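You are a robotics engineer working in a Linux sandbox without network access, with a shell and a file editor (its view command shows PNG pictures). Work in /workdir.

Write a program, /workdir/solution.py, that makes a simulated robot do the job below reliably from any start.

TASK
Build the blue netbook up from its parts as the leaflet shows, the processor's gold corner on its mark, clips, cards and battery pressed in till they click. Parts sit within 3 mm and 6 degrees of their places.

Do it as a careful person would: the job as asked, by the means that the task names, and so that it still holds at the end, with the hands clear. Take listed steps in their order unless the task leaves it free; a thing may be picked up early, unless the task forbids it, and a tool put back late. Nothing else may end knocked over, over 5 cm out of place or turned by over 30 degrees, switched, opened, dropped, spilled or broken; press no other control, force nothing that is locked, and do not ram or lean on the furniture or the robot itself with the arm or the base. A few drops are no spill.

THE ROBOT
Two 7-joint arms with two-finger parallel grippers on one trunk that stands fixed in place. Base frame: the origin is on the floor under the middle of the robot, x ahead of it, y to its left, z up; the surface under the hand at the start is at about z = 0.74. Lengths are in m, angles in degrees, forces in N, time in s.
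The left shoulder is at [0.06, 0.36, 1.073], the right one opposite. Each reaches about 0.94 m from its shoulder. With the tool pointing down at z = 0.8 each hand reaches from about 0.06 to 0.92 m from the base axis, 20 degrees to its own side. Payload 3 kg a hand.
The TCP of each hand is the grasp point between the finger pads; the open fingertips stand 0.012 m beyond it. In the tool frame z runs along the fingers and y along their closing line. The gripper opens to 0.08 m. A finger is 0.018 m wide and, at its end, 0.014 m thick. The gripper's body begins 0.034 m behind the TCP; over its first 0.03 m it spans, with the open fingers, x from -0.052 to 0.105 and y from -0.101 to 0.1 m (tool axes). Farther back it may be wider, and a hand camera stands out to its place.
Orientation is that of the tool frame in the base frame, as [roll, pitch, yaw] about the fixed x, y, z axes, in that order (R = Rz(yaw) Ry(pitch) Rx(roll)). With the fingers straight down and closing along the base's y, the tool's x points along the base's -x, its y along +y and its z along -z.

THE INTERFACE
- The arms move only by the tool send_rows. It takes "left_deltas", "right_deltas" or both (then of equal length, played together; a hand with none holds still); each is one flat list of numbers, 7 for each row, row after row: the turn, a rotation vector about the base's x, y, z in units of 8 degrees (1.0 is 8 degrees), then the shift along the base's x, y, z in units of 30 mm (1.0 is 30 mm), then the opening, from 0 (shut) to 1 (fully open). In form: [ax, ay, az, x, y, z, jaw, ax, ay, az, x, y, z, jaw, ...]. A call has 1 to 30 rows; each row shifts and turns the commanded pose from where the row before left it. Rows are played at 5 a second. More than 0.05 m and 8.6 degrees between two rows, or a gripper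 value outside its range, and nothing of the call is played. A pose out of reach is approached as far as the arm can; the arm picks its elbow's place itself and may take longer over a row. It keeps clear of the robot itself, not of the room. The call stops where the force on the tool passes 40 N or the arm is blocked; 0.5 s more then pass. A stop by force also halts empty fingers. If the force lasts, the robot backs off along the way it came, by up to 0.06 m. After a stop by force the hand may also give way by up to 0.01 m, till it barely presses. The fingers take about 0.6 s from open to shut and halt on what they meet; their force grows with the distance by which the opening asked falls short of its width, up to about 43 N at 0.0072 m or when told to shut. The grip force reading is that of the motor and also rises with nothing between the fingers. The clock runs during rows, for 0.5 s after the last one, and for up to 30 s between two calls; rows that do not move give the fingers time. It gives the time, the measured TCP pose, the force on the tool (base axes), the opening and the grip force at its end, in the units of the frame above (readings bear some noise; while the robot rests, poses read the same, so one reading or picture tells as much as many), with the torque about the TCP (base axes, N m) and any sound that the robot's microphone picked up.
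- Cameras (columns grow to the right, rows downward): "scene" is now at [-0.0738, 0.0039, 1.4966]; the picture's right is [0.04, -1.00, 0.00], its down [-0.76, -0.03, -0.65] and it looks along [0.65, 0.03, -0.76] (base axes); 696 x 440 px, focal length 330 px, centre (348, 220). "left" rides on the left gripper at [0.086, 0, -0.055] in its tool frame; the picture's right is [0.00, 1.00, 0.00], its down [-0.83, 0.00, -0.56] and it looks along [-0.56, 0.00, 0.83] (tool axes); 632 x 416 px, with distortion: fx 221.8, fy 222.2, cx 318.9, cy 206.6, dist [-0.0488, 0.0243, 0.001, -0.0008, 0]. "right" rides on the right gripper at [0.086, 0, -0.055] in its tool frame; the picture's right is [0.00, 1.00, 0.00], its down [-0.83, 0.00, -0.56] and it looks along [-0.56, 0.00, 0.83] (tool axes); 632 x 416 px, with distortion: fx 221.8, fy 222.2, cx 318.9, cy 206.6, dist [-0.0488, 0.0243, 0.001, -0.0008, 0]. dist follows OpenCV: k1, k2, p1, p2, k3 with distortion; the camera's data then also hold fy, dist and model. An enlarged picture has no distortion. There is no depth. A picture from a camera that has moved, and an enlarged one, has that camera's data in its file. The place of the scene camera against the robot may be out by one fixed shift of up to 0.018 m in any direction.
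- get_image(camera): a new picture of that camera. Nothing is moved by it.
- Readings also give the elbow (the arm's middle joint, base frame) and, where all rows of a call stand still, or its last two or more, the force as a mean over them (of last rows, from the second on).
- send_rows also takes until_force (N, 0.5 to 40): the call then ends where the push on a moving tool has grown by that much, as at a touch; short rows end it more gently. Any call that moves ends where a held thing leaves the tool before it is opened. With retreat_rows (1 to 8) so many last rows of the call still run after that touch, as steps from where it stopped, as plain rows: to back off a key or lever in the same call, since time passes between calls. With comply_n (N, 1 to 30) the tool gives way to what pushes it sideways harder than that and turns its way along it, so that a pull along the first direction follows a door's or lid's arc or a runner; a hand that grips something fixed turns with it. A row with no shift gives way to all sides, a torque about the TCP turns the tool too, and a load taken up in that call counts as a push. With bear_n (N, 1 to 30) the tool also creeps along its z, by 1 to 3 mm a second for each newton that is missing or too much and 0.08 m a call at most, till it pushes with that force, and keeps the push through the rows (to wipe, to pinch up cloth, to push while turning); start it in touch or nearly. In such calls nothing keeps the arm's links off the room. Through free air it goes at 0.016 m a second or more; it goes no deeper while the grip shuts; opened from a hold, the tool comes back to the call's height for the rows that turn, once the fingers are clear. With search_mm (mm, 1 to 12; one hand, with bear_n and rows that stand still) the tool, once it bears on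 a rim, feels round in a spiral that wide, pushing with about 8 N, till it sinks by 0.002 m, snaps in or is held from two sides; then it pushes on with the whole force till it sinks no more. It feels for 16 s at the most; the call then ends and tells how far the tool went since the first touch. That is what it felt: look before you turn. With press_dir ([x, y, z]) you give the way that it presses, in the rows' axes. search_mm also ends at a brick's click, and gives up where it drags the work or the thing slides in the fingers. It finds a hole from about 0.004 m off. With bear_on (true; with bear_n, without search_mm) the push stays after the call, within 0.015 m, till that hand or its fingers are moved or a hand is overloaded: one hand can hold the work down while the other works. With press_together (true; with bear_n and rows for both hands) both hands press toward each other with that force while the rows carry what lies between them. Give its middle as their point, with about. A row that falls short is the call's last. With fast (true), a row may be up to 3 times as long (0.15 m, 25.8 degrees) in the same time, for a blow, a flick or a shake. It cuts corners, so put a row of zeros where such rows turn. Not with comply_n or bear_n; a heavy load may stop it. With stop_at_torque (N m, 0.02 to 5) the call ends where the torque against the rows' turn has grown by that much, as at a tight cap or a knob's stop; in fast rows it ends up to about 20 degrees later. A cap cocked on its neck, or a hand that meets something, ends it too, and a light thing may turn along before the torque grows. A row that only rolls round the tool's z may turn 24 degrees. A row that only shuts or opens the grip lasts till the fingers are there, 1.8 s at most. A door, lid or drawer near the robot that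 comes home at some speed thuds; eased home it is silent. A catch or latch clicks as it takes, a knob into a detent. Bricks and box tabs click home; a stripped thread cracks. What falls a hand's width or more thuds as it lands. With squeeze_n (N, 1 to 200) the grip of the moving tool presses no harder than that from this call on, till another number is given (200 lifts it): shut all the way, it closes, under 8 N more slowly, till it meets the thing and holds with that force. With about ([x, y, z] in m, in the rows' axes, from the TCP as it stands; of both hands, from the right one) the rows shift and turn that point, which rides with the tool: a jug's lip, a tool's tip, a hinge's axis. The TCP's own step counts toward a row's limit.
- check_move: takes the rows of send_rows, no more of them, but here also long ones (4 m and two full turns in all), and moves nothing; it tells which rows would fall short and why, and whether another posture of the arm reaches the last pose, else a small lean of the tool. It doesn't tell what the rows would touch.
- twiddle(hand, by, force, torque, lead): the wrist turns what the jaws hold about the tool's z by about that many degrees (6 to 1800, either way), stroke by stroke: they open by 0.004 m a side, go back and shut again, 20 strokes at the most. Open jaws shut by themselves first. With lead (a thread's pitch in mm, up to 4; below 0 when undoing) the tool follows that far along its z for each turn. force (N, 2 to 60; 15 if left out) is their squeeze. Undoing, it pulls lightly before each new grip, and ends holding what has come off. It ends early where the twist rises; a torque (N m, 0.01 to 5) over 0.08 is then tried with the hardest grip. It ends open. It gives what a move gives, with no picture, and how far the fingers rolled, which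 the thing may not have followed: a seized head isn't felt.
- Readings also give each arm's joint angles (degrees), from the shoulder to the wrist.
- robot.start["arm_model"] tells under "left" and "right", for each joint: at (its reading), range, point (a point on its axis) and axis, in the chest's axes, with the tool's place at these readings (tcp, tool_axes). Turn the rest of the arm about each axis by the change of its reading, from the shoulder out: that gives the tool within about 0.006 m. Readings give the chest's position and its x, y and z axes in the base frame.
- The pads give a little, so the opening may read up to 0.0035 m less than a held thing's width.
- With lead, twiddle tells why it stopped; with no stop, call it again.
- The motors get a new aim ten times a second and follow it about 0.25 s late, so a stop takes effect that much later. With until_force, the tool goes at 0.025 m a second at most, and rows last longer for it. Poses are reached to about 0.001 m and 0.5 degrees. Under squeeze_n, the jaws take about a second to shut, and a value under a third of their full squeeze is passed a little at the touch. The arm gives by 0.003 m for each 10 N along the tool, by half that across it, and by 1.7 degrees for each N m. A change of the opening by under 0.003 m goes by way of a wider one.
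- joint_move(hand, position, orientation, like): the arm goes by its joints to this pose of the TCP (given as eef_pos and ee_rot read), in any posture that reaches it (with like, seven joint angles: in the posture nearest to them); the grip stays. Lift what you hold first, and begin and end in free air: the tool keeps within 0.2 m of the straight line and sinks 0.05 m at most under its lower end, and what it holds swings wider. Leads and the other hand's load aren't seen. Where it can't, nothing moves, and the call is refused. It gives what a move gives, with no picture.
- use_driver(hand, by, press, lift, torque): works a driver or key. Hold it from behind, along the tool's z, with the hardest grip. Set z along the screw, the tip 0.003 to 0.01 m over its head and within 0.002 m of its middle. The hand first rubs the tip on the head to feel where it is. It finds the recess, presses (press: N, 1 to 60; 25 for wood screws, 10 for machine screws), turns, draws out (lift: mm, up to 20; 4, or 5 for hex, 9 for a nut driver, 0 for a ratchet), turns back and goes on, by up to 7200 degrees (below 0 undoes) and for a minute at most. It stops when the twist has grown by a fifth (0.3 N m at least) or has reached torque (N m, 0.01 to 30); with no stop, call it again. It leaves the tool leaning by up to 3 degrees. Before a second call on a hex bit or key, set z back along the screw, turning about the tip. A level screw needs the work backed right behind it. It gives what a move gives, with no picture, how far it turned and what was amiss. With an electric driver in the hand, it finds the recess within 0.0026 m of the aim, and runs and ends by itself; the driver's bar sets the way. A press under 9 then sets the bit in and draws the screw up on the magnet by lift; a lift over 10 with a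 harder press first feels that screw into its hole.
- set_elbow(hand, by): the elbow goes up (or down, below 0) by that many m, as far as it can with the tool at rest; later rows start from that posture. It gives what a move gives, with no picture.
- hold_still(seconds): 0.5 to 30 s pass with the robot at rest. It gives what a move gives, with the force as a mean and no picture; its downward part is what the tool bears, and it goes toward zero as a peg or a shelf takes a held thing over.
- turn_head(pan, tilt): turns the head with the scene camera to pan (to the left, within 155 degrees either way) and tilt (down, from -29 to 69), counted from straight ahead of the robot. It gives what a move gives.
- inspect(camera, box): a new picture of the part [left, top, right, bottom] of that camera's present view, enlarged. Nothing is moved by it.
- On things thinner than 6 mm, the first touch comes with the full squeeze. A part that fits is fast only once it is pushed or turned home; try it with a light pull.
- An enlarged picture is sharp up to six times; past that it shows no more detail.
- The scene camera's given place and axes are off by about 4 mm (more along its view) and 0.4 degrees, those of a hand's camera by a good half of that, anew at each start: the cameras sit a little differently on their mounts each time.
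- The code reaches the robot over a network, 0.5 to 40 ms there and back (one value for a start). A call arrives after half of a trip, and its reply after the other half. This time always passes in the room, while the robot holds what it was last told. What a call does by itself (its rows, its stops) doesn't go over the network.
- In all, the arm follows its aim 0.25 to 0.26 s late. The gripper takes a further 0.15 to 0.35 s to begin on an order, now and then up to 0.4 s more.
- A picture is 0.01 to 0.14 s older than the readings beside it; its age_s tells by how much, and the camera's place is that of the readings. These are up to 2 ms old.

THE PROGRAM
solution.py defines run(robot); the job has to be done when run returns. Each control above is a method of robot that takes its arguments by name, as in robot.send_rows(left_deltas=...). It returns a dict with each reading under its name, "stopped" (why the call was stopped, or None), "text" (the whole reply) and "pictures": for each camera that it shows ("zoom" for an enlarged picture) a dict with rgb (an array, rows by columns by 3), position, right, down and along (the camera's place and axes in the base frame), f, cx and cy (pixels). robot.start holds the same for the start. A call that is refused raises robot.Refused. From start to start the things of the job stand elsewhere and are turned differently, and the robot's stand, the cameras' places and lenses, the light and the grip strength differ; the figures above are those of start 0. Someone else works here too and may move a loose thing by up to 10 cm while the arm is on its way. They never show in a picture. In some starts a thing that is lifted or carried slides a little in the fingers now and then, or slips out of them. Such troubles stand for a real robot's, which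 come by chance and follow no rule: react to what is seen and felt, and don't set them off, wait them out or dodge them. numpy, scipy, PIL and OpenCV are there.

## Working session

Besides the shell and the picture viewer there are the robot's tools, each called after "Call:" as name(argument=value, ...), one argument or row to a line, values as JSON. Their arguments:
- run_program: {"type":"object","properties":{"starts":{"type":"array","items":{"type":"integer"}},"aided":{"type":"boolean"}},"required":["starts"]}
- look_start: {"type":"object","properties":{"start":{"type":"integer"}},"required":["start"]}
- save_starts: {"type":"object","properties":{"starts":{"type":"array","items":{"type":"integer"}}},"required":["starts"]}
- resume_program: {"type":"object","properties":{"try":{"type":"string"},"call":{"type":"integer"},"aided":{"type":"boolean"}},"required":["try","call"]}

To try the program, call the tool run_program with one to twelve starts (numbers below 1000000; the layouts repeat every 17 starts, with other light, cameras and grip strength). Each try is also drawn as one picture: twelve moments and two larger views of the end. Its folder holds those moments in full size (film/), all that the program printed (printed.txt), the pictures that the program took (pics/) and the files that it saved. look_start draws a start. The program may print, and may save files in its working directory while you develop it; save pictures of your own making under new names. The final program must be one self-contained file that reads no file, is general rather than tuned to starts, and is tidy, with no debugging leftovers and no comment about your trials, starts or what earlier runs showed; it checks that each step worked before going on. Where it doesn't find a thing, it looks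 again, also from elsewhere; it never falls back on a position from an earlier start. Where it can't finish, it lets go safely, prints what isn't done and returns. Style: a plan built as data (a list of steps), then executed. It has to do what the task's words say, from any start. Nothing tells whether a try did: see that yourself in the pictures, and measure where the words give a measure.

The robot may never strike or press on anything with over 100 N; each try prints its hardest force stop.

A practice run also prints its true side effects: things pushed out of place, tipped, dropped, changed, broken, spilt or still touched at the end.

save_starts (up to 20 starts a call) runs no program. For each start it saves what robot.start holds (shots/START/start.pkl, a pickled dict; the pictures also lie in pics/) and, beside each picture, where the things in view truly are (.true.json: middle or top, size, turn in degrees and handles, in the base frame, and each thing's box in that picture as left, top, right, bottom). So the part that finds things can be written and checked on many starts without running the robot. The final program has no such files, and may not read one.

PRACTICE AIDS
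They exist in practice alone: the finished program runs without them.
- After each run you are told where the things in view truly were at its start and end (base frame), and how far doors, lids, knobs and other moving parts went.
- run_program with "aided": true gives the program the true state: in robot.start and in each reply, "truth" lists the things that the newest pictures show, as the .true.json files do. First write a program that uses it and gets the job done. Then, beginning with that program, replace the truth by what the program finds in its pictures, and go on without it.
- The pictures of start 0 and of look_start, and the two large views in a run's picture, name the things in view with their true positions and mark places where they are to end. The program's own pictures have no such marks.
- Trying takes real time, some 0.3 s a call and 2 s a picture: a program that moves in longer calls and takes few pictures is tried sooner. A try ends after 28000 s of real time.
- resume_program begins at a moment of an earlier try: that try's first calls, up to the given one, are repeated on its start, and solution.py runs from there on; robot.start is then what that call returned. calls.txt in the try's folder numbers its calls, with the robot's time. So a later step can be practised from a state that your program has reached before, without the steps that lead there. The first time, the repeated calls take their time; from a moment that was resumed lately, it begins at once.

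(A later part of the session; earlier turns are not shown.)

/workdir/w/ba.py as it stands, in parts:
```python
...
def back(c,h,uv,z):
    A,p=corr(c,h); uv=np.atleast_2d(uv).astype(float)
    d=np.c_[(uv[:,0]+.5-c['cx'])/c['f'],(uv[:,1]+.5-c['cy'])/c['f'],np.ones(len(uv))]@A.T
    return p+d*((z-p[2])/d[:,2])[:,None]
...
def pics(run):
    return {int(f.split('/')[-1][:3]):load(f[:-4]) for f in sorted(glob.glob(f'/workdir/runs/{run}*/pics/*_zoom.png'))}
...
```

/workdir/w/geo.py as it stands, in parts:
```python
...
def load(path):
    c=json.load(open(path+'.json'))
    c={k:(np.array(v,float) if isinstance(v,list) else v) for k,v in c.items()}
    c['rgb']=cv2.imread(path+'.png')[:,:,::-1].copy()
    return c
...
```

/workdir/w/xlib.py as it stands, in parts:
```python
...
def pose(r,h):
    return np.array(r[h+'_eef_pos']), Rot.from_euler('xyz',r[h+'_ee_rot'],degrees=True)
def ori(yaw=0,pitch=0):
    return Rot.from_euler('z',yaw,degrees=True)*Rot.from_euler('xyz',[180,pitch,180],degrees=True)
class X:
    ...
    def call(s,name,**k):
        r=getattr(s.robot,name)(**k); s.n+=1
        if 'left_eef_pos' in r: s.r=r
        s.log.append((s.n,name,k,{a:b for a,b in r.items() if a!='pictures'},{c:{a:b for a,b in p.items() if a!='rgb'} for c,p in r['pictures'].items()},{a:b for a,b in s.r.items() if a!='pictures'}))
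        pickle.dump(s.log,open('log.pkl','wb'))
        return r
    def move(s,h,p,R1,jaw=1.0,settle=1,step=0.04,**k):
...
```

```bash
cd /workdir; cat w/geo.py; cat w/ortho.py; cat w/mont.py; cat w/mount.py; cat shots/0/pics/000_scene.true.json | head -c 6000
```

```text
import numpy as np, json, cv2
def load(path):
    c=json.load(open(path+'.json'))
    c={k:(np.array(v,float) if isinstance(v,list) else v) for k,v in c.items()}
    c['rgb']=cv2.imread(path+'.png')[:,:,::-1].copy()
    return c
def ray(c,u,v):
    return c['right']*(u-c['cx'])/c['f']+c['down']*(v-c['cy'])/c.get('fy',c['f'])+c['along']
def onz(c,u,v,z):
    d=ray(c,u,v); return c['position']+d*(z-c['position'][2])/d[2]
from ba import *
P=pics('004'); HE=pickle.load(open('/workdir/w/he004.pkl','rb'))
def he(i): return HE['left' if i<=70 else 'right']
def frame(x,y,z,yaw): 
    T=np.eye(4); T[:3,:3]=Rot.from_euler('z',yaw,degrees=True).as_matrix(); T[:3,3]=[x,y,z]; return T
def loc(T,W): return (np.asarray(W)-T[:3,3])@T[:3,:3]*1000
def wor(T,L): return np.asarray(L)/1000@T[:3,:3].T+T[:3,3]
def ortho(i,T,z,box,s=10,grid=5,gain=1):
    x0,x1,y0,y1=box
    X,Y=np.meshgrid(np.arange(x0*s,x1*s)/s,np.arange(y1*s,y0*s,-1)/s)
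    m=proj(P[i],he(i),wor(T,np.stack([X,Y,X*0+z],-1))).astype(np.float32)
    im=cv2.remap(P[i]['rgb'][:,:,::-1].copy(),m[...,0],m[...,1],cv2.INTER_CUBIC)
    im=(255*(im/255.)**(1/gain)).astype(np.uint8)
    o=im.copy()
    for x in range(int(np.ceil(x0/grid))*grid,x1,grid):
        u=int((x-x0)*s); cv2.line(o,(u,0),(u,im.shape[0]),(0,255,255),1); 
    for y in range(int(np.ceil(y0/grid))*grid,y1,grid):
        v=int((y1-y)*s); cv2.line(o,(0,v),(im.shape[1],v),(0,255,255),1); 
    im=cv2.addWeighted(im,.7,o,.3,0)
    for x in range(int(np.ceil(x0/grid))*grid,x1,grid): cv2.putText(im,str(x),(int((x-x0)*s)-10,12),0,.4,(0,0,255),1)
    for y in range(int(np.ceil(y0/grid))*grid,y1,grid): cv2.putText(im,str(y),(0,int((y1-y)*s)+4),0,.4,(0,0,255),1)
    cv2.putText(im,f'#{i} z={z}',(30,30),0,.5,(255,0,255),1)
    return im
def save(name,ims,cols):
    H=max(i.shape[0] for i in ims);W=max(i.shape[1] for i in ims)
    rows=-(-len(ims)//cols); g=np.zeros((rows*H,cols*W,3),np.uint8)
    for k,im in enumerate(ims): g[k//cols*H:k//cols*H+im.shape[0],k%cols*W:k%cols*W+im.shape[1]]=im
    cv2.imwrite('/workdir/w/'+name+'.png',g)
def mp(k,u,v,cols=3,W=632,H=415):
    # montage pixel (rotated by 180) to picture pixel
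    return (631-(u%W),414-(v%H))
def shift(T,x,y,z=0,yaw=0): return T@frame(x/1000,y/1000,z/1000,yaw)
TC=shift(frame(.514,.105,.74,-151),0.35,-0.7,-0.1,0.13)
def tr(T,*obs):
    # obs: (pic, z, x, y)
    W=tri([P[o[0]] for o in obs],he(obs[0][0]),[proj(P[o[0]],he(o[0]),wor(T,[o[2],o[3],o[1]])) for o in obs])
    return np.round(loc(T,W),2)
def campos(i,T): return np.round(loc(T,corr(P[i],he(i))[1]),1)
import sys,cv2,numpy as np,glob
# mont.py out run cols [r] idx...
out,run,cols=sys.argv[1],sys.argv[2],int(sys.argv[3])
a=sys.argv[4:]
rot=False;sc=1
if a[0]=='r': rot=True;a=a[1:]
if a[0].startswith('s'): sc=float(a[0][1:]);a=a[1:]
d=glob.glob(f'/workdir/runs/{run}*')[0]
ims=[]
for i in a:
    for f in sorted(glob.glob(f'{d}/pics/{int(i):03d}_*.png')):
        im=cv2.imread(f)
        if rot: im=im[::-1,::-1].copy()
        c=np.zeros((440,696,3),np.uint8) if 0 else None
        if sc!=1: im=cv2.resize(im,None,fx=sc,fy=sc,interpolation=cv2.INTER_CUBIC if sc>1 else cv2.INTER_AREA)
        cv2.putText(im,i,(5,20),0,0.6,(0,255,255),2)
        ims.append(im)
H=max(i.shape[0] for i in ims);W=max(i.shape[1] for i in ims)
rows=-(-len(ims)//cols)
g=np.zeros((rows*H,cols*W,3),np.uint8)
for k,im in enumerate(ims):
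    g[k//cols*H:k//cols*H+im.shape[0],k%cols*W:k%cols*W+im.shape[1]]=im
cv2.imwrite('/workdir/w/'+out+'.png',g)
import pickle,numpy as np
from scipy.spatial.transform import Rotation as Rot
np.set_printoptions(suppress=True,precision=2,linewidth=200)
def rel(c,r,h):
    R=Rot.from_euler('xyz',r[h+'_ee_rot'],degrees=True); A=Rot.from_matrix(np.stack([c['right'],c['down'],c['along']],1))
    return np.r_[R.inv().apply(c['position']-r[h+'_eef_pos'])*1000,(R.inv()*A).as_euler('xyz',degrees=True)]
L=pickle.load(open('../runs/004_start0/log.pkl','rb'))
last=None
for n,name,k,r,p,st in L:
    if name=='inspect' and last!='inspect': print(n,k['camera'],rel(p['zoom'],st,k['camera']),list(r.keys())[:6] if n<5 else '')
    last=name
for i in range(17):
    s=pickle.load(open(f'../shots/{i}/start.pkl','rb'))
    print(i,rel(s['pictures']['left'],s,'left'),rel(s['pictures']['right'],s,'right'))
L=pickle.load(open('../runs/005_start0/log.pkl','rb'))
for n,name,k,r,p,st in L[4:22]: print(n,r['right_eef_pos'],r['right_joint angles'],r['right_elbow'])
{"time_s": 0.0, "things": [{"name": "blue netbook chassis", "centre": [0.514, 0.105, 0.753], "size": [0.27, 0.185, 0.027], "yaw": -151.0, "tilt": 0, "foot_top_z": [0.74, 0.767], "box": [275, 190, 371, 284]}, {"name": "green main board", "centre": [0.73, 0.097, 0.758], "size": [0.24, 0.056, 0.013], "yaw": -92.0, "tilt": 0, "foot_top_z": [0.751, 0.764], "box": [292, 173, 367, 190]}, {"name": "netbook processor", "centre": [0.609, -0.142, 0.753], "size": [0.03, 0.03, 0.004], "yaw": -113.0, "tilt": 0, "foot_top_z": [0.751, 0.754], "box": [399, 207, 411, 217]}, {"name": "blower fan", "centre": [0.671, 0.388, 0.745], "size": [0.053, 0.05, 0.01], "yaw": 138.0, "tilt": 0, "foot_top_z": [0.74, 0.75], "box": [226, 185, 249, 201]}, {"name": "blower fan",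 "centre": [0.636, 0.297, 0.745], "size": [0.053, 0.05, 0.01], "yaw": -97.0, "tilt": 0, "foot_top_z": [0.74, 0.75], "box": [252, 193, 274, 209]}, {"name": "copper heat sink", "centre": [0.507, 0.366, 0.746], "size": [0.132, 0.112, 0.015], "yaw": 6.0, "tilt": 5, "foot_top_z": [0.734, 0.759], "box": [203, 213, 250, 252]}, {"name": "purple usb board", "centre": [0.563, -0.248, 0.755], "size": [0.046, 0.026, 0.007], "yaw": -113.0, "tilt": 0, "foot_top_z": [0.751, 0.758], "box": [434, 219, 451, 231]}, {"name": "yellow clock cell", "centre": [0.586, -0.195, 0.753], "size": [0.02, 0.02, 0.004], "yaw": -113.0, "tilt": 0, "foot_top_z": [0.751, 0.755], "box": [420, 215, 427, 221]}, {"name": "grey netbook speaker", "centre": [0.72, -0.181, 0.745], "size": [0.048, 0.022, 0.01], "yaw": 168.0, "tilt": 0, "foot_top_z": [0.74, 0.75], "box": [410, 184, 419, 195]}, {"name": "grey netbook speaker", "centre": [0.822, -0.213, 0.745], "size": [0.048, 0.022, 0.01], "yaw": 136.0, "tilt": 0, "foot_top_z": [0.74, 0.75], "box": [416, 164, 426, 173]}, {"name": "red retaining clip", "centre": [0.739, -0.138, 0.743], "size": [0.012, 0.012, 0.006], "yaw": 15.0, "tilt": 0, "foot_top_z": [0.74, 0.746]}, {"name": "red retaining clip", "centre": [0.716, -0.049, 0.743], "size": [0.012, 0.012, 0.006], "yaw": 76.0, "tilt": 0, "foot_top_z": [0.74, 0.746]}, {"name": "blue memory module", "centre": [0.5, -0.106, 0.753], "size": [0.068, 0.03, 0.004], "yaw": -113.0, "tilt": 0, "foot_top_z": [0.751, 0.755], "box": [382, 232, 408, 248]}, {"name": "blue memory module", "centre": [0.463, -0.193, 0.753], "size": [0.068, 0.03, 0.004], "yaw": -113.0, "tilt": 0, "foot_top_z": [0.751, 0.755], "box": [414, 243, 441, 261]}, {"name": "black storage card", "centre": [0.554, -0.126, 0.753], "size": [0.042, 0.022, 0.004], "yaw":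 -113.0, "tilt": 0, "foot_top_z": [0.751, 0.755], "box": [393, 220, 409, 230]}, {"name": "red wireless card", "centre": [0.518, -0.209, 0.753], "size": [0.03, 0.022, 0.004], "yaw": -113.0, "tilt": 0, "foot_top_z": [0.751, 0.755], "box": [425, 232, 437, 241]}]}
```

View /workdir/start0/pics/000_scene.png

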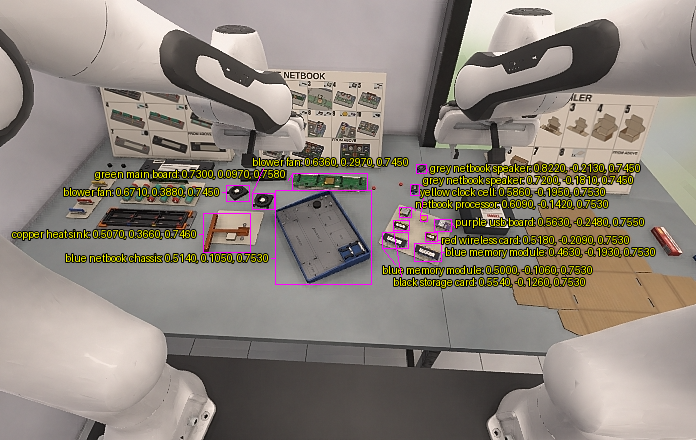

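```bash
cd /workdir; cat w/ba.py; python3 - <<'E'
import pickle,numpy as np
s=pickle.load(open('shots/0/start.pkl','rb'))
for k,v in s.items():
    if k=='pictures':
        for c,p in v.items(): print(c,{a:(b if a!='rgb' else b.shape) for a,b in p.items()})
    else: print(k,v)
E
```

```text
import sys,glob,pickle; sys.path.insert(0,'/workdir/w')
from geo import *
from scipy.spatial.transform import Rotation as Rot
from scipy.optimize import least_squares
def axes(c): 
    A=np.stack([c['right'],c['down'],c['along']],1); u,_,v=np.linalg.svd(A); return u@v
def corr(c,h):
    A=axes(c); return A@Rot.from_rotvec(h[3:6]).as_matrix(), c['position']+A@h[:3]
def proj(c,h,P):
    A,p=corr(c,h); q=(P-p)@A
    return np.stack([c['cx']-.5+c['f']*q[...,0]/q[...,2],c['cy']-.5+c['f']*q[...,1]/q[...,2]],-1)
def back(c,h,uv,z):
    A,p=corr(c,h); uv=np.atleast_2d(uv).astype(float)
    d=np.c_[(uv[:,0]+.5-c['cx'])/c['f'],(uv[:,1]+.5-c['cy'])/c['f'],np.ones(len(uv))]@A.T
    return p+d*((z-p[2])/d[:,2])[:,None]
def tri(cs,h,uvs):
    M=np.zeros((3,3));b=np.zeros(3)
    for c,uv in zip(cs,uvs):
        A,p=corr(c,h); d=A@[(uv[0]+.5-c['cx'])/c['f'],(uv[1]+.5-c['cy'])/c['f'],1]; d/=np.linalg.norm(d)
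        N=np.eye(3)-np.outer(d,d); M+=N;b+=N@p
    return np.linalg.solve(M,b)
def pics(run):
    return {int(f.split('/')[-1][:3]):load(f[:-4]) for f in sorted(glob.glob(f'/workdir/runs/{run}*/pics/*_zoom.png'))}
if __name__=='__main__':
    P=pics('004'); out={}
    for name,ids in (('left',[i for i in P if i<=70]),('right',[i for i in P if i>70])):
        h=np.zeros(6); F={}
        sift=cv2.SIFT_create(contrastThreshold=0.015)
        for i in ids:
            c=P[i]; ctr=back(c,h,[316,208],0.748)[0]; s=5000.
            g=np.stack(np.meshgrid(np.arange(-400,400)/s+ctr[0],-np.arange(-400,400)/s+ctr[1]),-1); G=np.concatenate([g,np.full((800,800,1),0.748)],-1)
            m=proj(c,h,G).astype(np.float32)
            im=cv2.remap(cv2.cvtColor(c['rgb'],cv2.COLOR_RGB2GRAY),m[...,0],m[...,1],cv2.INTER_CUBIC)
            ok=cv2.erode(((m[...,0]>0)&(m[...,0]<631)&(m[...,1]>0)&(m[...,1]<414)).astype(np.uint8),np.ones((15,15)))
            k,d=sift.detectAndCompute(im,ok)
            if d is None: continue
            xy=np.array([p.pt for p in k])-0.25; W=np.c_[(xy[:,0]-400)/s+ctr[0],-(xy[:,1]-400)/s+ctr[1],np.full(len(xy),.748)]
            F[i]=(W,proj(c,h,W),d,np.array([p.size for p in k]))
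        M=[]
        for i in F:
            for j in F:
                if 33 in (i,j) or 37 in (i,j) or j<=i or np.linalg.norm(P[i]['position']-P[j]['position'])<0.03: continue
                if len(F[j][2])<2: continue
                ms=[(a.queryIdx,a.trainIdx) for a,b in cv2.BFMatcher().knnMatch(F[i][2],F[j][2],2) if a.distance<0.7*b.distance and np.linalg.norm(F[i][0][a.queryIdx]-F[j][0][a.trainIdx])<0.012 and F[i][3][a.queryIdx]<20]
                if len(ms)>=3:
                    ms=np.array(ms)[:40]; M.append((i,j,F[i][1][ms[:,0]],F[j][1][ms[:,1]])); 
        print([(i,j,len(a)) for i,j,a,b in M])
        def res(h,ret=False):
            r=[];Z=[]
            for i,j,a,b in M:
                pa=corr(P[i],h)[1];pb=corr(P[j],h)[1]
                da=back(P[i],h,a,.74)-pa;db=back(P[j],h,b,.74)-pb
                n=np.cross(da,db); nn=np.linalg.norm(n,axis=1,keepdims=True); r.append((n/nn)@(pa-pb)*1000*0.2/np.linalg.norm(pa-pb))
                t=np.einsum('ij,ij->i',np.cross(pb-pa,db),n)/nn[:,0]**2; Z.append(pa[2]+t*da[:,2])
            if ret: return r,Z
            return np.concatenate(r+[h[:3]*50,h[3:]*25])
        s=least_squares(res,h,loss='soft_l1',f_scale=0.1,x_scale=1e-3); s=least_squares(res,s.x,loss='cauchy',f_scale=0.1,x_scale=1e-3)
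        h=s.x; print(name,h[:3]*1000,np.degrees(h[3:]),np.median(np.abs(s.fun)),np.sqrt(np.diag(np.linalg.inv(s.jac.T@s.jac)))*0.1*1000)
        r,Z=res(h,True)
        for (i,j,a,b),rr,z in zip(M,r,Z): print(i,j,len(a),'%.2f %.2f z %.1f'%(np.median(rr),np.median(np.abs(rr)),np.median(z)*1000-740))
        out[name]=h
    pickle.dump(out,open('/workdir/w/he004.pkl','wb'))
stopped None
text time_s: 0.0
left_eef_pos: [0.5466, 0.2283, 0.9862]
left_ee_rot: [180.0, 0.0, 180.0]
left_contact_force: [0.3, 0.4, 0.8]
left_moment: [0.04, -0.02, 0.0]
left_width: 0.08
left_grip_force: 0.1
left_joint angles: [9.7, -1.0, 5.5, 133.3, 0.1, 47.7, 15.1]
left_elbow: [0.1322, 0.3391, 1.3889]
right_eef_pos: [0.54, -0.2577, 1.0264]
right_ee_rot: [180.0, 0.0, -180.0]
right_contact_force: [0.4, 0.6, -0.6]
right_moment: [0.02, 0.01, -0.01]
right_width: 0.0803
right_grip_force: 0.1
right_joint angles: [6.3, -6.7, 5.6, 133.3, 0.8, 53.3, 11.4]
right_elbow: [0.1022, -0.3488, 1.3964]
chest position: [-0.0001, -0.0, 1.0729]
chest axes: [[1.0, 0.0004, 0.0], [-0.0004, 1.0, 0.0], [0.0, 0.0, 1.0]]
head pan, tilt: [2.5, 49.2]
time_s 0.0
left_eef_pos [0.5466, 0.2283, 0.9862]
left_ee_rot [180.0, 0.0, 180.0]
left_contact_force [0.3, 0.4, 0.8]
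left_moment [0.04, -0.02, 0.0]
left_width 0.08
left_grip_force 0.1
left_joint angles [9.7, -1.0, 5.5, 133.3, 0.1, 47.7, 15.1]
left_elbow [0.1322, 0.3391, 1.3889]
right_eef_pos [0.54, -0.2577, 1.0264]
right_ee_rot [180.0, 0.0, -180.0]
right_contact_force [0.4, 0.6, -0.6]
right_moment [0.02, 0.01, -0.01]
right_width 0.0803
right_grip_force 0.1
right_joint angles [6.3, -6.7, 5.6, 133.3, 0.8, 53.3, 11.4]
right_elbow [0.1022, -0.3488, 1.3964]
chest position [-0.0001, -0.0, 1.0729]
chest axes [[1.0, 0.0004, 0.0], [-0.0004, 1.0, 0.0], [0.0, 0.0, 1.0]]
head pan, tilt [2.5, 49.2]
scene {'position': array([-0.0738,  0.0039,  1.4966]), 'right': array([ 0.044, -0.999,  0.   ]), 'down': array([-0.7561, -0.0333, -0.6536]), 'along': array([ 0.6529,  0.0288, -0.7569]), 'f': 329.8, 'cx': 348.0, 'cy': 220.0, 'age_s': 0.031, 'rgb': (440, 696, 3)}
right {'position': array([ 0.4544, -0.2576,  1.0805]), 'right': array([-3.e-04,  1.e+00, -4.e-04]), 'down': array([8.265e-01, 5.000e-04, 5.630e-01]), 'along': array([ 5.630e-01, -2.000e-04, -8.265e-01]), 'f': 221.8, 'cx': 318.9, 'cy': 206.6, 'fy': 222.2, 'dist': array([-0.0488,  0.0243,  0.001 , -0.0008,  0.    ]), 'model': 'radial', 'age_s': 0.04, 'rgb': (416, 632, 3)}
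left {'position': array([0.4599, 0.2284, 1.0404]), 'right': array([-2.e-04,  1.e+00, -5.e-04]), 'down': array([8.266e-01, 4.000e-04, 5.628e-01]), 'along': array([ 5.628e-01, -3.000e-04, -8.266e-01]), 'f': 221.8, 'cx': 318.9, 'cy': 206.6, 'fy': 222.2, 'dist': array([-0.0488,  0.0243,  0.001 , -0.0008,  0.    ]), 'model': 'radial', 'age_s': 0.026, 'rgb': (416, 632, 3)}
arm_model {'left': {'at': [9.67, -1.04, 5.5, 133.34, 0.13, 47.7, 15.11], 'range': [[-164.0, 164.0], [-99.0, 99.0], [-164.0, 164.0], [6.0, 174.0], [-164.0, 164.0], [-33.0, 179.0], [-209.0, 119.0]], 'point': [[0.06, 0.36, 0.0], [0.06, 0.36, 0.0], [0.0543, 0.361, 0.3159], [0.134, 0.3394, 0.3174], [0.4617, 0.2508, 0.12], [0.4617, 0.2508, 0.12], [0.5467, 0.228, 0.013]], 'axis': [[0.0, 0.0, -1.0], [0.168, 0.9858, 0.0], [0.0179, -0.0031, -0.9998], [0.2617, 0.9651, 0.0017], [-0.7141, 0.1924, 0.6731], [0.2602, 0.9656, 0.0], [0.0, 0.0, 1.0]], 'slides': [False, False, False, False, False, False, False], 'tcp': [0.5467, 0.228, -0.087], 'tool_axes': [[-1.0, -0.0004, 0.0], [-0.0004, 1.0, 0.0], [0.0, 0.0, -1.0]]}, 'right': {'at': [6.28, -6.68, 5.62, 133.33, 0.82, 53.32, 11.36], 'range': [[-164.0, 164.0], [-99.0, 99.0], [-164.0, 164.0], [6.0, 174.0], [-164.0, 164.0], [-33.0, 179.0], [-209.0, 119.0]], 'point': [[0.06, -0.36, 0.0], [0.06, -0.36, 0.0], [0.0234, -0.364, 0.3139], [0.1036, -0.3471, 0.3234], [0.4536, -0.2754, 0.1602], [0.4536, -0.2754, 0.1602], [0.5399, -0.2581, 0.0532]], 'axis': [[0.0, 0.0, 1.0], [-0.1094, 0.994, 0.0], [-0.1157, -0.0127, 0.9932], [-0.2056, 0.9786, -0.0114], [0.7863, 0.1582, -0.5973], [-0.1973, 0.9804, 0.0], [0.0001, 0.0, -1.0]], 'slides': [False, False, False, False, False, False, False], 'tcp': [0.5399, -0.2581, -0.0468], 'tool_axes': [[-1.0, -0.0003, -0.0001], [-0.0003, 1.0, 0.0], [0.0001, 0.0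, -1.0]]}}
```

```bash
cd /workdir; cat w/xlib.py > solution.py; cat >> solution.py <<'E'
def run(robot):
    x=X(robot)
    x.move('left',[0.45,0.45,1.0],ori())
    h='right'
    tgt=np.array([0.57,-0.16,0.80])
    x.move(h,tgt,ori(),jaw=1.0)
    cmd=np.zeros(3)
    def step(dx,dy,dz,n=1,settle=0):
        nonlocal cmd
        cmd=cmd+np.array([dx,dy,dz])*n
        r=x.call('send_rows',**{h+'_deltas':[0,0,0,dx/30,dy/30,dz/30,1.0]*n+[0,0,0,0,0,0,1.0]*settle})
        z=x.call('inspect',camera=h,box=[220,60,420,192])['pictures']['zoom']
        p,R=pose(r,h)
        print(x.n,np.round(cmd,1),'eef',np.round((p-tgt)*1000-cmd,1),'cam',np.round((z['position']-tgt-[-0.0856,0,0.0544])*1000-cmd,1),np.round((R*ori().inv()).as_rotvec(degrees=True),1),z['along'],z['right'][0],z['age_s'])
    for i in range(3): step(0,0,0)
    for i in range(5): step(0.3,0,0)
    for i in range(5): step(0,-0.3,0)
    for i in range(4): step(0,0,-0.3)
    for i in range(2): step(10,0,0)
    step(0,0,0)
    for i in range(2): step(-10,0,0,settle=2)
    step(0,0,0)
    step(0,0,20,n=3); step(0,0,0); step(0,0,-20,n=3); step(0,0,0); step(0,0,0)
E
```

```text
(no output)
```

Call:
run_program(
  starts=[0],
)

```text
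start 0: the program ran to its end; ended at 26 s after 58 calls; force stops 0; side effects: none; picture: runs/006_start0/film.png
truly, at the start (base frame, m): blue netbook chassis middle [0.514, 0.105, 0.753], turned -151.0 degrees; green main board middle [0.73, 0.097, 0.758], turned -92.0 degrees; netbook processor middle [0.609, -0.142, 0.753], turned -113.0 degrees; blower fan middle [0.671, 0.388, 0.745], turned 138.0 degrees; blower fan middle [0.636, 0.297, 0.745], turned -97.0 degrees; copper heat sink middle [0.507, 0.366, 0.746], turned 6.0 degrees; purple usb board middle [0.563, -0.248, 0.755], turned -113.0 degrees; yellow clock cell middle [0.586, -0.195, 0.753], turned -113.0 degrees; grey netbook speaker middle [0.72, -0.181, 0.745], turned 168.0 degrees; grey netbook speaker middle [0.822, -0.213, 0.745], turned 136.0 degrees; red retaining clip middle [0.739, -0.138, 0.743], turned 15.0 degrees; red retaining clip middle [0.716, -0.049, 0.743], turned 76.0 degrees; blue memory module middle [0.5, -0.106, 0.753], turned -113.0 degrees; blue memory module middle [0.463, -0.193, 0.753], turned -113.0 degrees; black storage card middle [0.554, -0.126, 0.753], turned -113.0 degrees; red wireless card middle [0.518, -0.209, 0.753], turned -113.0 degrees
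truly, at the end (base frame, m): blue netbook chassis middle [0.514, 0.105, 0.753], turned -151.0 degrees; green main board middle [0.73, 0.097, 0.758], turned -92.0 degrees; netbook processor middle [0.609, -0.142, 0.753], turned -113.0 degrees; blower fan middle [0.671, 0.388, 0.745], turned 138.0 degrees; blower fan middle [0.636, 0.297, 0.745], turned -97.0 degrees; copper heat sink middle [0.507, 0.366, 0.746], turned 6.0 degrees; purple usb board middle [0.563, -0.248, 0.755], turned -113.0 degrees; yellow clock cell middle [0.586, -0.195, 0.753], turned -113.0 degrees; grey netbook speaker middle [0.72, -0.181, 0.745], turned 168.0 degrees; grey netbook speaker middle [0.822, -0.213, 0.745], turned 136.0 degrees; red retaining clip middle [0.739, -0.138, 0.743], turned 15.0 degrees; red retaining clip middle [0.716, -0.049, 0.743], turned 76.0 degrees; blue memory module middle [0.5, -0.106, 0.753], turned -113.0 degrees; blue memory module middle [0.463, -0.193, 0.753], turned -113.0 degrees; black storage card middle [0.554, -0.126, 0.753], turned -113.0 degrees; red wireless card middle [0.518, -0.209, 0.753], turned -113.0 degrees
 -0.0004 0.037
20 [ 1.5 -0.3  0. ] eef [ 0.6 -0.1  0.2] cam [ 0.9  0.4 -0.1] [-0. -0.  0.] [ 5.628e-01 -6.000e-04 -8.266e-01] 0.0 0.036
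22 [ 1.5 -0.6  0. ] eef [ 0.8 -0.8  0. ] cam [ 0.7 -0.8 -0.4] [-0. -0.  0.] [ 0.5628  0.     -0.8266] -0.0002 0.044
24 [ 1.5 -0.9  0. ] eef [ 0.9 -0.4  0.1] cam [ 0.7 -0.4 -0.3] [-0. -0.  0.] [ 5.630e-01  1.000e-04 -8.265e-01] -0.0004 0.043
26 [ 1.5 -1.2  0. ] eef [-0.5 -0.2  0.1] cam [-0.5 -0.  -0.3] [-0. -0.  0.] [ 5.628e-01 -5.000e-04 -8.266e-01] -0.0003 0.041
28 [ 1.5 -1.5  0. ] eef [-0.3  0.1  0.2] cam [-0.4  0.3 -0.2] [-0. -0.  0.] [ 5.629e-01 -4.000e-04 -8.266e-01] -0.0002 0.05
30 [ 1.5 -1.5 -0.3] eef [-1.3 -1.   0.3] cam [-1.3 -1.   0.2] [-0. -0.  0.] [ 5.623e-01 -4.000e-04 -8.269e-01] 0.0001 0.025
32 [ 1.5 -1.5 -0.6] eef [-1.2 -0.9  0.7] cam [-1.2 -1.   0.6] [-0. -0.  0.] [ 5.625e-01 -4.000e-04 -8.268e-01] -0.0 0.024
34 [ 1.5 -1.5 -0.9] eef [-0.2 -0.7 -0. ] cam [ 0.  -0.8 -0.4] [-0. -0.  0.] [ 5.626e-01 -2.000e-04 -8.268e-01] -0.0004 0.033
36 [ 1.5 -1.5 -1.2] eef [-0.3 -0.8  0.3] cam [-0.1 -0.8 -0.1] [-0. -0.  0.] [ 5.627e-01 -1.000e-04 -8.267e-01] -0.0004 0.031
38 [11.5 -1.5 -1.2] eef [-1.1 -0.3 -0.5] cam [-1.  -0.  -0.8] [-0.   0.1  0. ] [ 5.621e-01 -5.000e-04 -8.272e-01] -0.0002 0.04
40 [21.5 -1.5 -1.2] eef [-0.7 -1.  -0.3] cam [-0.8 -0.7 -0.5] [-0. -0.  0.] [ 5.622e-01 -3.000e-04 -8.271e-01] -0.0002 0.048
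42 [21.5 -1.5 -1.2] eef [-0.8 -1.1 -0.4] cam [-0.9 -0.8 -0.6] [-0. -0.  0.] [ 5.628e-01 -4.000e-04 -8.266e-01] -0.0001 0.047
44 [11.5 -1.5 -1.2] eef [ 0.3 -1.7 -0.2] cam [ 0.1 -1.1 -0.5] [-0. -0.  0.] [ 5.627e-01 -2.000e-04 -8.266e-01] -0.0002 0.024
46 [ 1.5 -1.5 -1.2] eef [ 0.5 -0.9 -0.2] cam [ 0.4 -0.4 -0.6] [-0. -0.  0.] [ 5.627e-01 -3.000e-04 -8.266e-01] -0.0005 0.023
48 [ 1.5 -1.5 -1.2] eef [ 0.5 -0.9 -0.3] cam [ 0.4 -0.4 -0.7] [-0. -0.  0.] [ 5.625e-01 -4.000e-04 -8.267e-01] -0.0004 0.042
50 [ 1.5 -1.5 58.8] eef [ 0.7 -2.4 -0. ] cam [ 0.8 -2.1 -0.3] [-0. -0.  0.] [ 5.626e-01 -1.000e-04 -8.268e-01] -0.0003 0.042
52 [ 1.5 -1.5 58.8] eef [ 0.9 -2.3 -0. ] cam [ 1.1 -1.9 -0.3] [-0. -0.  0.] [ 5.626e-01 -1.000e-04 -8.268e-01] -0.0004 0.04
54 [ 1.5 -1.5 -1.2] eef [ 1.4 -1.9  0.4] cam [ 1.4 -1.6 -0. ] [ 0.  -0.   0.1] [ 5.625e-01 -1.000e-04 -8.268e-01] -0.0005 0.05
56 [ 1.5 -1.5 -1.2] eef [ 1.2 -2.1  0.2] cam [ 1.1 -1.8 -0.1] [-0. -0.  0.] [ 5.627e-01 -1.000e-04 -8.266e-01] -0.0003 0.025
58 [ 1.5 -1.5 -1.2] eef [ 1.2 -2.1  0.3] cam [ 1.2 -1.8 -0.1] [-0. -0.  0.] [ 5.627e-01 -1.000e-04 -8.267e-01] -0.0003 0.034
```

```bash
cd /workdir/w; cat > t1.py <<'E'
from ba import *
np.set_printoptions(suppress=True,precision=2,linewidth=200)
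P=pics('006'); ids=sorted(P)
L=pickle.load(open('../runs/006_start0/log.pkl','rb'))
cmd=np.zeros(3); C=[]
for n,name,k,r,p,st in L[2:]:
    if name=='send_rows': cmd=cmd+np.array(k['right_deltas']).reshape(-1,7)[:,3:6].sum(0)*30
    else: C.append((cmd.copy(),np.array(st['right_eef_pos'])*1000))
sift=cv2.SIFT_create(contrastThreshold=0.01)
h=np.zeros(6)
def feat(c):
    k,d=sift.detectAndCompute(cv2.cvtColor(c['rgb'],cv2.COLOR_RGB2GRAY),None); return np.array([p.pt for p in k]),d
k0,d0=feat(P[ids[0]])
for i,(cm,e) in zip(ids,C):
    k,d=feat(P[i])
    ms=np.array([(a.queryIdx,a.trainIdx) for a,b in cv2.BFMatcher().knnMatch(d0,d,2) if a.distance<0.6*b.distance])
    A=back(P[ids[0]],h,k0[ms[:,0]],0.753); B=back(P[i],h,k[ms[:,1]],0.753)
    err=np.median(B-A,0)*1000
    print(i,len(ms),'cmd',cm,'cam-cmd',(P[i]['position']-P[ids[0]]['position'])*1000-cm,'eef-cmd',e-C[0][1]-cm,'apparent shift with reported cam',err[:2])
E
python3 t1.py
```

```text
4 552 cmd [0. 0. 0.] cam-cmd [0. 0. 0.] eef-cmd [0. 0. 0.] apparent shift with reported cam [0. 0.]
7 171 cmd [0. 0. 0.] cam-cmd [0. 0. 0.] eef-cmd [0.  0.1 0.1] apparent shift with reported cam [-0.03 -0.01]
9 182 cmd [0. 0. 0.] cam-cmd [0. 0. 0.] eef-cmd [0.  0.1 0. ] apparent shift with reported cam [-0.02 -0.01]
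11 188 cmd [0.3 0.  0. ] cam-cmd [-0.3  0.   0. ] eef-cmd [-0.3  0.   0. ] apparent shift with reported cam [-0.02 -0.  ]
13 118 cmd [0.6 0.  0. ] cam-cmd [-0.6  0.4 -1. ] eef-cmd [-0.5  0.  -1.1] apparent shift with reported cam [0.03 0.35]
15 126 cmd [0.9 0.  0. ] cam-cmd [-0.9  0.4 -1. ] eef-cmd [-0.9 -0.1 -1.1] apparent shift with reported cam [0.04 0.35]
17 114 cmd [1.2 0.  0. ] cam-cmd [-1.2  0.3 -1.9] eef-cmd [-1.3  0.  -2.1] apparent shift with reported cam [0.04 0.21]
19 121 cmd [1.5 0.  0. ] cam-cmd [-1.5  0.3 -1.9] eef-cmd [-1.6  0.  -2.1] apparent shift with reported cam [0.02 0.2 ]
22 118 cmd [ 1.5 -0.3  0. ] cam-cmd [-0.2  0.8 -1.9] eef-cmd [-0.5  0.4 -1.9] apparent shift with reported cam [0.2  0.34]
24 114 cmd [ 1.5 -0.6  0. ] cam-cmd [-0.4 -0.4 -2.2] eef-cmd [-0.3 -0.3 -2.1] apparent shift with reported cam [-0.02  0.09]
26 129 cmd [ 1.5 -0.9  0. ] cam-cmd [-0.4 -0.  -2.1] eef-cmd [-0.2  0.1 -2. ] apparent shift with reported cam [-0.06  0.11]
28 126 cmd [ 1.5 -1.2  0. ] cam-cmd [-1.6  0.4 -2.1] eef-cmd [-1.6  0.3 -2. ] apparent shift with reported cam [-0.08  0.17]
30 130 cmd [ 1.5 -1.5  0. ] cam-cmd [-1.5  0.7 -2. ] eef-cmd [-1.4  0.6 -1.9] apparent shift with reported cam [-0.15  0.17]
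32 99 cmd [ 1.5 -1.5 -0.3] cam-cmd [-2.4 -0.6 -1.6] eef-cmd [-2.4 -0.5 -1.8] apparent shift with reported cam [ 0.05 -0.03]
34 116 cmd [ 1.5 -1.5 -0.6] cam-cmd [-2.3 -0.6 -1.2] eef-cmd [-2.3 -0.4 -1.4] apparent shift with reported cam [ 0.02 -0.11]
37 112 cmd [ 1.5 -1.5 -0.9] cam-cmd [-1.1 -0.4 -2.2] eef-cmd [-1.3 -0.2 -2.1] apparent shift with reported cam [0.05 0.13]
39 114 cmd [ 1.5 -1.5 -1.2] cam-cmd [-1.2 -0.4 -1.9] eef-cmd [-1.4 -0.3 -1.8] apparent shift with reported cam [0.08 0.15]
41 46 cmd [11.5 -1.5 -1.2] cam-cmd [-2.1  0.4 -2.6] eef-cmd [-2.2  0.2 -2.6] apparent shift with reported cam [-0.04  0.24]
43 23 cmd [21.5 -1.5 -1.2] cam-cmd [-1.9 -0.3 -2.3] eef-cmd [-1.8 -0.5 -2.4] apparent shift with reported cam [-0.06  0.32]
45 31 cmd [21.5 -1.5 -1.2] cam-cmd [-2.  -0.4 -2.4] eef-cmd [-1.9 -0.6 -2.5] apparent shift with reported cam [0.21 0.23]
47 58 cmd [11.5 -1.5 -1.2] cam-cmd [-1.  -0.7 -2.3] eef-cmd [-0.8 -1.2 -2.3] apparent shift with reported cam [-0.43  0.39]
50 98 cmd [ 1.5 -1.5 -1.2] cam-cmd [-0.7 -0.  -2.4] eef-cmd [-0.6 -0.4 -2.3] apparent shift with reported cam [-0.22  0.3 ]
52 113 cmd [ 1.5 -1.5 -1.2] cam-cmd [-0.7 -0.  -2.5] eef-cmd [-0.6 -0.4 -2.4] apparent shift with reported cam [-0.24  0.31]
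54 49 cmd [ 1.5 -1.5 58.8] cam-cmd [-0.3 -1.7 -2.1] eef-cmd [-0.4 -1.9 -2.1] apparent shift with reported cam [-0.32  0.78]
56 52 cmd [ 1.5 -1.5 58.8] cam-cmd [ 0.  -1.5 -2.1] eef-cmd [-0.2 -1.8 -2.1] apparent shift with reported cam [-0.22  8.5 ]
58 120 cmd [ 1.5 -1.5 -1.2] cam-cmd [ 0.3 -1.2 -1.8] eef-cmd [ 0.3 -1.4 -1.7] apparent shift with reported cam [-0.09  0.12]
60 121 cmd [ 1.5 -1.5 -1.2] cam-cmd [ 0.  -1.4 -1.9] eef-cmd [ 0.1 -1.6 -1.9] apparent shift with reported cam [-0.07  0.15]
63 124 cmd [ 1.5 -1.5 -1.2] cam-cmd [ 0.1 -1.4 -1.9] eef-cmd [ 0.1 -1.6 -1.8] apparent shift with reported cam [-0.01  0.19]
```

```bash
cd /workdir; python3 - <<'E'
import json,numpy as np,collections
R=collections.defaultdict(list)
for i in range(17):
    d=json.load(open(f'shots/{i}/pics/000_scene.true.json'))
    for t in d['things']: R[t['name']].append(t['centre']+[t['tilt']])
for k,v in R.items():
    v=np.array(v); print(k,len(v),v.min(0),v.max(0))
E
cat > w/core0.py <<'E'
import numpy as np, time, pickle
from scipy.spatial.transform import Rotation
TABLE=740.0
DOWN=np.diag([-1.,1.,-1.])
MOUNT=np.array([86.,0,-55.])
def wrap(a): return (a+180)%360-180
def turn(v): return Rotation.from_rotvec(v,degrees=True).as_matrix()
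def rotvec(m): return Rotation.from_matrix(m).as_rotvec(degrees=True)
def rigid(pos=(0,0,0),rot=np.eye(3)):
    T=np.eye(4); T[:3,:3]=rot; T[:3,3]=pos; return T
def tool(pos,yaw=0,pitch=0): return rigid(pos,turn([0,0,yaw])@turn([0,-pitch,0])@DOWN)
def eye(pos,yaw=0,pitch=0):
    T=tool(pos,yaw,pitch); T[:3,3]-=T[:3,:3]@MOUNT; return T
class Arm:
    def __init__(s,robot,side,log):
        s.robot=robot; s.side=side; s.sign=1 if side=='left' else -1; s.shoulder=np.array([60,360*s.sign,1073.]); s.jaw=1.0; s.log=log; s.read(robot.start)
    def read(s,r):
        s.r=r
        s.pose=rigid(np.array(r[s.side+'_eef_pos'])*1000,Rotation.from_euler('xyz',r[s.side+'_ee_rot'],degrees=True).as_matrix())
    def split(s,T):
        d=T[:3,3]-s.shoulder; mid=np.degrees(np.arctan2(d[1],d[0]))-45*s.sign
        yaw=mid+wrap(np.degrees(np.arctan2(-T[0,1],T[1,1]))-mid)
        return yaw,rotvec(turn([0,0,-yaw])@T[:3,:3]@DOWN)
    def move(s,T,jaw=None,step=45,**k):
        t0=time.time()
        if jaw is not None: s.jaw=jaw
        (y0,l0),(y1,l1)=s.split(s.pose),s.split(T); d=T[:3,3]-s.pose[:3,3]
        n=int(np.ceil(max(0.5,np.linalg.norm(d)/step,np.hypot(y1-y0,np.linalg.norm(l1-l0))/8)))
        Rs=[turn([0,0,y0+(y1-y0)*t])@turn(l0+(l1-l0)*t) for t in np.linspace(0,1,n+1)]
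        rows=[[*(rotvec(b@a.T)/8),*(d/n/30),s.jaw] for a,b in zip(Rs,Rs[1:])]
        for i in range(0,n,30):
            r=s.robot.send_rows(**{s.side+'_deltas':[float(v) for row in rows[i:i+30] for v in row]},**k); s.read(r)
        e=s.pose[:3,3]-T[:3,3]
        s.log.append(dict(side=s.side,target=T,pose=s.pose,joints=r[s.side+'_joint angles'],n=n,t=r['time_s'],real=time.time()-t0,stopped=r['stopped'],text=r['text']))
        if np.linalg.norm(e)>5 or r['stopped']: print(s.side,'short',np.round(e),r['stopped'])
        return r
    def snap(s,box,tag):
        t0=time.time(); r=s.robot.inspect(camera=s.side,box=box)
        s.log.append(dict(side=s.side,tag=tag,pic={k:v for k,v in r['pictures']['zoom'].items() if k!='rgb'},pose=s.pose,real=time.time()-t0,truth=r.get('truth')))
        return r
E
cat w/core0.py > solution.py; cat >> solution.py <<'E'
def run(robot):
    log=[]; t0=time.time()
    arms=[Arm(robot,s,log) for s in ('left','right')]
    ch=[t for t in robot.start['truth'] if 'chassis' in t['name']][0] if isinstance(robot.start['truth'],list) else None
    if ch is None: print(robot.start['truth']); return
    c=np.array(ch['centre'])*1000
    arms[1].move(tool([330,-500,1000]))
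    for a in arms:
        g=a.sign
        for x,y in ((440,230),(640,230)):
            for k,(dx,dy) in enumerate(((0,0),(35,-35))):
                a.move(eye([x+dx,(y+dy)*g,1100],0,-14),jaw=0)
                a.snap([0,0,632,416],f'wide{x}_{k}')
                if k==0:
                    a.snap([20,30,340,240],f'half{x}_0'); a.snap([296,30,616,240],f'half{x}_1')
        az=np.degrees(np.arctan2(c[1]-a.shoulder[1],c[0]-a.shoulder[0]))
        for k,(yaw,pitch,dist,off) in enumerate(((70*g,0,230,20),(0,-30,260,0),(-110*g,0,200,20))):
            u=turn([0,0,az+yaw])@[-np.sin(np.radians(off)),0,np.cos(np.radians(off))]
            a.move(eye(c+u*dist,az+yaw,pitch))
            v=206.6+222*np.tan(np.radians(off-pitch-34.25))
            v=max(v,118)
            a.snap([139,int(v-118),499,int(v+118)],f'cal{k}')
        a.move(tool([330,500*g,1000]))
    for box in ([130,110,350,250],[330,110,550,250],[240,170,460,310]): robot.inspect(camera='scene',box=box)
    pickle.dump(log,open('log.pkl','wb'))
    print('real',time.time()-t0,'moves',sum(l['real'] for l in log if 'n' in l),'pics',sum(l['real'] for l in log if 'pic' in l))
E
```

```text
blue netbook chassis 17 [ 0.43  -0.09   0.753  0.   ] [0.636 0.11  0.753 0.   ]
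green main board 17 [ 0.475 -0.111  0.747  0.   ] [ 0.862  0.306  0.758 16.   ]
netbook processor 17 [ 0.607 -0.281  0.753  0.   ] [ 0.719 -0.096  0.753  0.   ]
blower fan 34 [0.636 0.091 0.745 0.   ] [0.904 0.457 0.745 0.   ]
copper heat sink 17 [0.429 0.182 0.745 0.   ] [0.642 0.387 0.75  7.   ]
purple usb board 17 [ 0.563 -0.396  0.755  0.   ] [ 0.726 -0.21   0.755  0.   ]
yellow clock cell 17 [ 0.586 -0.338  0.753  0.   ] [ 0.722 -0.153  0.753  0.   ]
grey netbook speaker 34 [ 0.403 -0.394  0.745  0.   ] [ 0.876 -0.005  0.745  0.   ]
red retaining clip 33 [ 0.382 -0.437  0.743  0.   ] [0.867 0.118 0.743 0.   ]
blue memory module 34 [ 0.463 -0.394  0.753  0.   ] [ 0.612 -0.098  0.753  0.   ]
black storage card 17 [ 0.551 -0.292  0.753  0.   ] [ 0.662 -0.106  0.753  0.   ]
red wireless card 17 [ 0.518 -0.382  0.753  0.   ] [ 0.668 -0.194  0.753  0.   ]
slim netbook battery 1 [0.817 0.295 0.745 0.   ] [0.817 0.295 0.745 0.   ]
```

Call:
run_program(
  starts=[0],
  aided=true,
)

```text
start 0: the program ran to its end; ended at 38 s after 42 calls; force stops 0; side effects: none; picture: runs/007_start0/film.png
truly, at the start (base frame, m): blue netbook chassis middle [0.514, 0.105, 0.753], turned -151.0 degrees; green main board middle [0.73, 0.097, 0.758], turned -92.0 degrees; netbook processor middle [0.609, -0.142, 0.753], turned -113.0 degrees; blower fan middle [0.671, 0.388, 0.745], turned 138.0 degrees; blower fan middle [0.636, 0.297, 0.745], turned -97.0 degrees; copper heat sink middle [0.507, 0.366, 0.746], turned 6.0 degrees; purple usb board middle [0.563, -0.248, 0.755], turned -113.0 degrees; yellow clock cell middle [0.586, -0.195, 0.753], turned -113.0 degrees; grey netbook speaker middle [0.72, -0.181, 0.745], turned 168.0 degrees;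 grey netbook speaker middle [0.822, -0.213, 0.745], turned 136.0 degrees; red retaining clip middle [0.739, -0.138, 0.743], turned 15.0 degrees; red retaining clip middle [0.716, -0.049, 0.743], turned 76.0 degrees; blue memory module middle [0.5, -0.106, 0.753], turned -113.0 degrees; blue memory module middle [0.463, -0.193, 0.753], turned -113.0 degrees; black storage card middle [0.554, -0.126, 0.753], turned -113.0 degrees; red wireless card middle [0.518, -0.209, 0.753], turned -113.0 degrees
truly, at the end (base frame, m): blue netbook chassis middle [0.514, 0.105, 0.753], turned -151.0 degrees; green main board middle [0.73, 0.097, 0.758], turned -92.0 degrees; netbook processor middle [0.609, -0.142, 0.753], turned -113.0 degrees; blower fan middle [0.671, 0.388, 0.745], turned 138.0 degrees; blower fan middle [0.636, 0.297, 0.745], turned -97.0 degrees; copper heat sink middle [0.507, 0.366, 0.746], turned 6.0 degrees; purple usb board middle [0.563, -0.248, 0.755], turned -113.0 degrees; yellow clock cell middle [0.586, -0.195, 0.753], turned -113.0 degrees; grey netbook speaker middle [0.72, -0.181, 0.745], turned 168.0 degrees; grey netbook speaker middle [0.822, -0.213, 0.745], turned 136.0 degrees; red retaining clip middle [0.739, -0.138, 0.743], turned 15.0 degrees; red retaining clip middle [0.716, -0.049, 0.743], turned 76.0 degrees; blue memory module middle [0.5, -0.106, 0.753], turned -113.0 degrees; blue memory module middle [0.463, -0.193, 0.753], turned -113.0 degrees; black storage card middle [0.554, -0.126, 0.753], turned -113.0 degrees; red wireless card middle [0.518, -0.209, 0.753], turned -113.0 degrees
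real 73.59924459457397 moves 37.033183574676514 pics 32.61322021484375
```

```bash
cd /workdir; ls runs/007*/pics | head -70 | tr '\n' ' '
```

```text
000_left.json 000_left.png 000_right.json 000_right.png 000_scene.json 000_scene.png 003_zoom.json 003_zoom.png 004_zoom.json 004_zoom.png 005_zoom.json 005_zoom.png 007_zoom.json 007_zoom.png 010_zoom.json 010_zoom.png 011_zoom.json 011_zoom.png 012_zoom.json 012_zoom.png 014_zoom.json 014_zoom.png 016_zoom.json 016_zoom.png 019_zoom.json 019_zoom.png 021_zoom.json 021_zoom.png 025_zoom.json 025_zoom.png 026_zoom.json 026_zoom.png 027_zoom.json 027_zoom.png 029_zoom.json 029_zoom.png 031_zoom.json 031_zoom.png 032_zoom.json 032_zoom.png 033_zoom.json 033_zoom.png 036_zoom.json 036_zoom.png 038_zoom.json 038_zoom.png 041_zoom.json 041_zoom.png 043_zoom.json 043_zoom.png 046_zoom.json 046_zoom.png 047_zoom.json 047_zoom.png 048_zoom.json 048_zoom.png 
```

```bash
cd /workdir; python3 w/mont.py a 007 3 r 3 4 5 10 11 12 16 19 21; python3 w/mont.py b 007 3 r 25 26 27 31 32 33 46 47 48; python3 - <<'E'
import pickle,numpy as np
np.set_printoptions(suppress=True,precision=1,linewidth=200)
for l in pickle.load(open('runs/007_start0/log.pkl','rb')):
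    if 'n' in l: print(l['side'],l['n'],round(l['real'],1),l['t'],l['pose'][:3,3]-l['target'][:3,3],l['joints'])
E
```

```text
right 8 2.1 2.2 [-0.8 -0.5  1.3] [-13.3, -42.1, -15.7, 166.4, -12.4, 55.1, -18.1]
left 2 1.1 3.6 [ 1.3 -2.3 -0.6] [9.6, -2.7, 5.3, 126.6, 4.2, 69.4, 12.9]
left 2 1.0 4.6 [-1.  -0.3 -0.6] [11.0, 4.4, 6.6, 117.9, 3.7, 71.5, 16.1]
left 4 1.2 5.9 [-0.   1.6  2.1] [7.6, 31.8, 3.7, 77.5, 1.0, 84.3, 10.6]
left 2 0.9 6.9 [ 0.6  0.6 -2.9] [10.3, 43.2, 4.0, 59.3, 0.3, 91.4, 13.6]
left 6 1.5 8.7 [-0.3 -0.2  0.8] [24.8, 9.1, 3.7, 132.7, -1.2, 37.8, 70.4]
left 10 2.2 11.2 [ 0.4 -0.4  1.9] [19.9, 31.9, 11.5, 93.5, -5.4, 85.5, 3.6]
left 15 3.0 14.8 [-0.4 -0.3 -1.9] [2.4, 13.4, 28.0, 134.5, -11.4, 33.9, -100.3]
left 18 3.8 18.9 [-0.5  1.8 -0.9] [-36.7, -40.7, 9.7, 166.5, 8.1, 54.2, -33.5]
right 8 2.5 21.0 [1.6 0.1 1. ] [7.2, -2.4, 7.6, 125.9, 3.6, 70.5, 13.3]
right 2 1.2 22.0 [-0.2  0.2  0.1] [8.5, 4.2, 8.9, 118.2, 4.1, 71.0, 15.4]
right 4 1.4 23.3 [-0.4 -0.7 -2. ] [6.3, 31.9, 5.7, 78.1, -0.3, 83.7, 11.6]
right 2 1.2 24.3 [ 0.2  1.5 -0.6] [9.2, 43.0, 6.1, 59.4, -0.7, 91.3, 14.4]
right 9 2.4 26.6 [-2.4 -1.1 -0.6] [37.5, 28.2, 8.5, 103.4, -5.3, 49.1, 72.9]
right 10 3.4 29.4 [ 0.1 -3.3  0.3] [41.3, 69.3, 12.9, 27.7, -9.6, 111.9, 5.3]
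right 15 3.7 33.0 [-1.4  0.9 -1. ] [18.2, 34.2, 32.1, 105.1, -24.1, 47.5, -93.4]
right 20 4.3 37.7 [ 1.4  1.2 -0.7] [-33.7, -40.5, 7.2, 166.5, 5.9, 53.9, -31.5]
```

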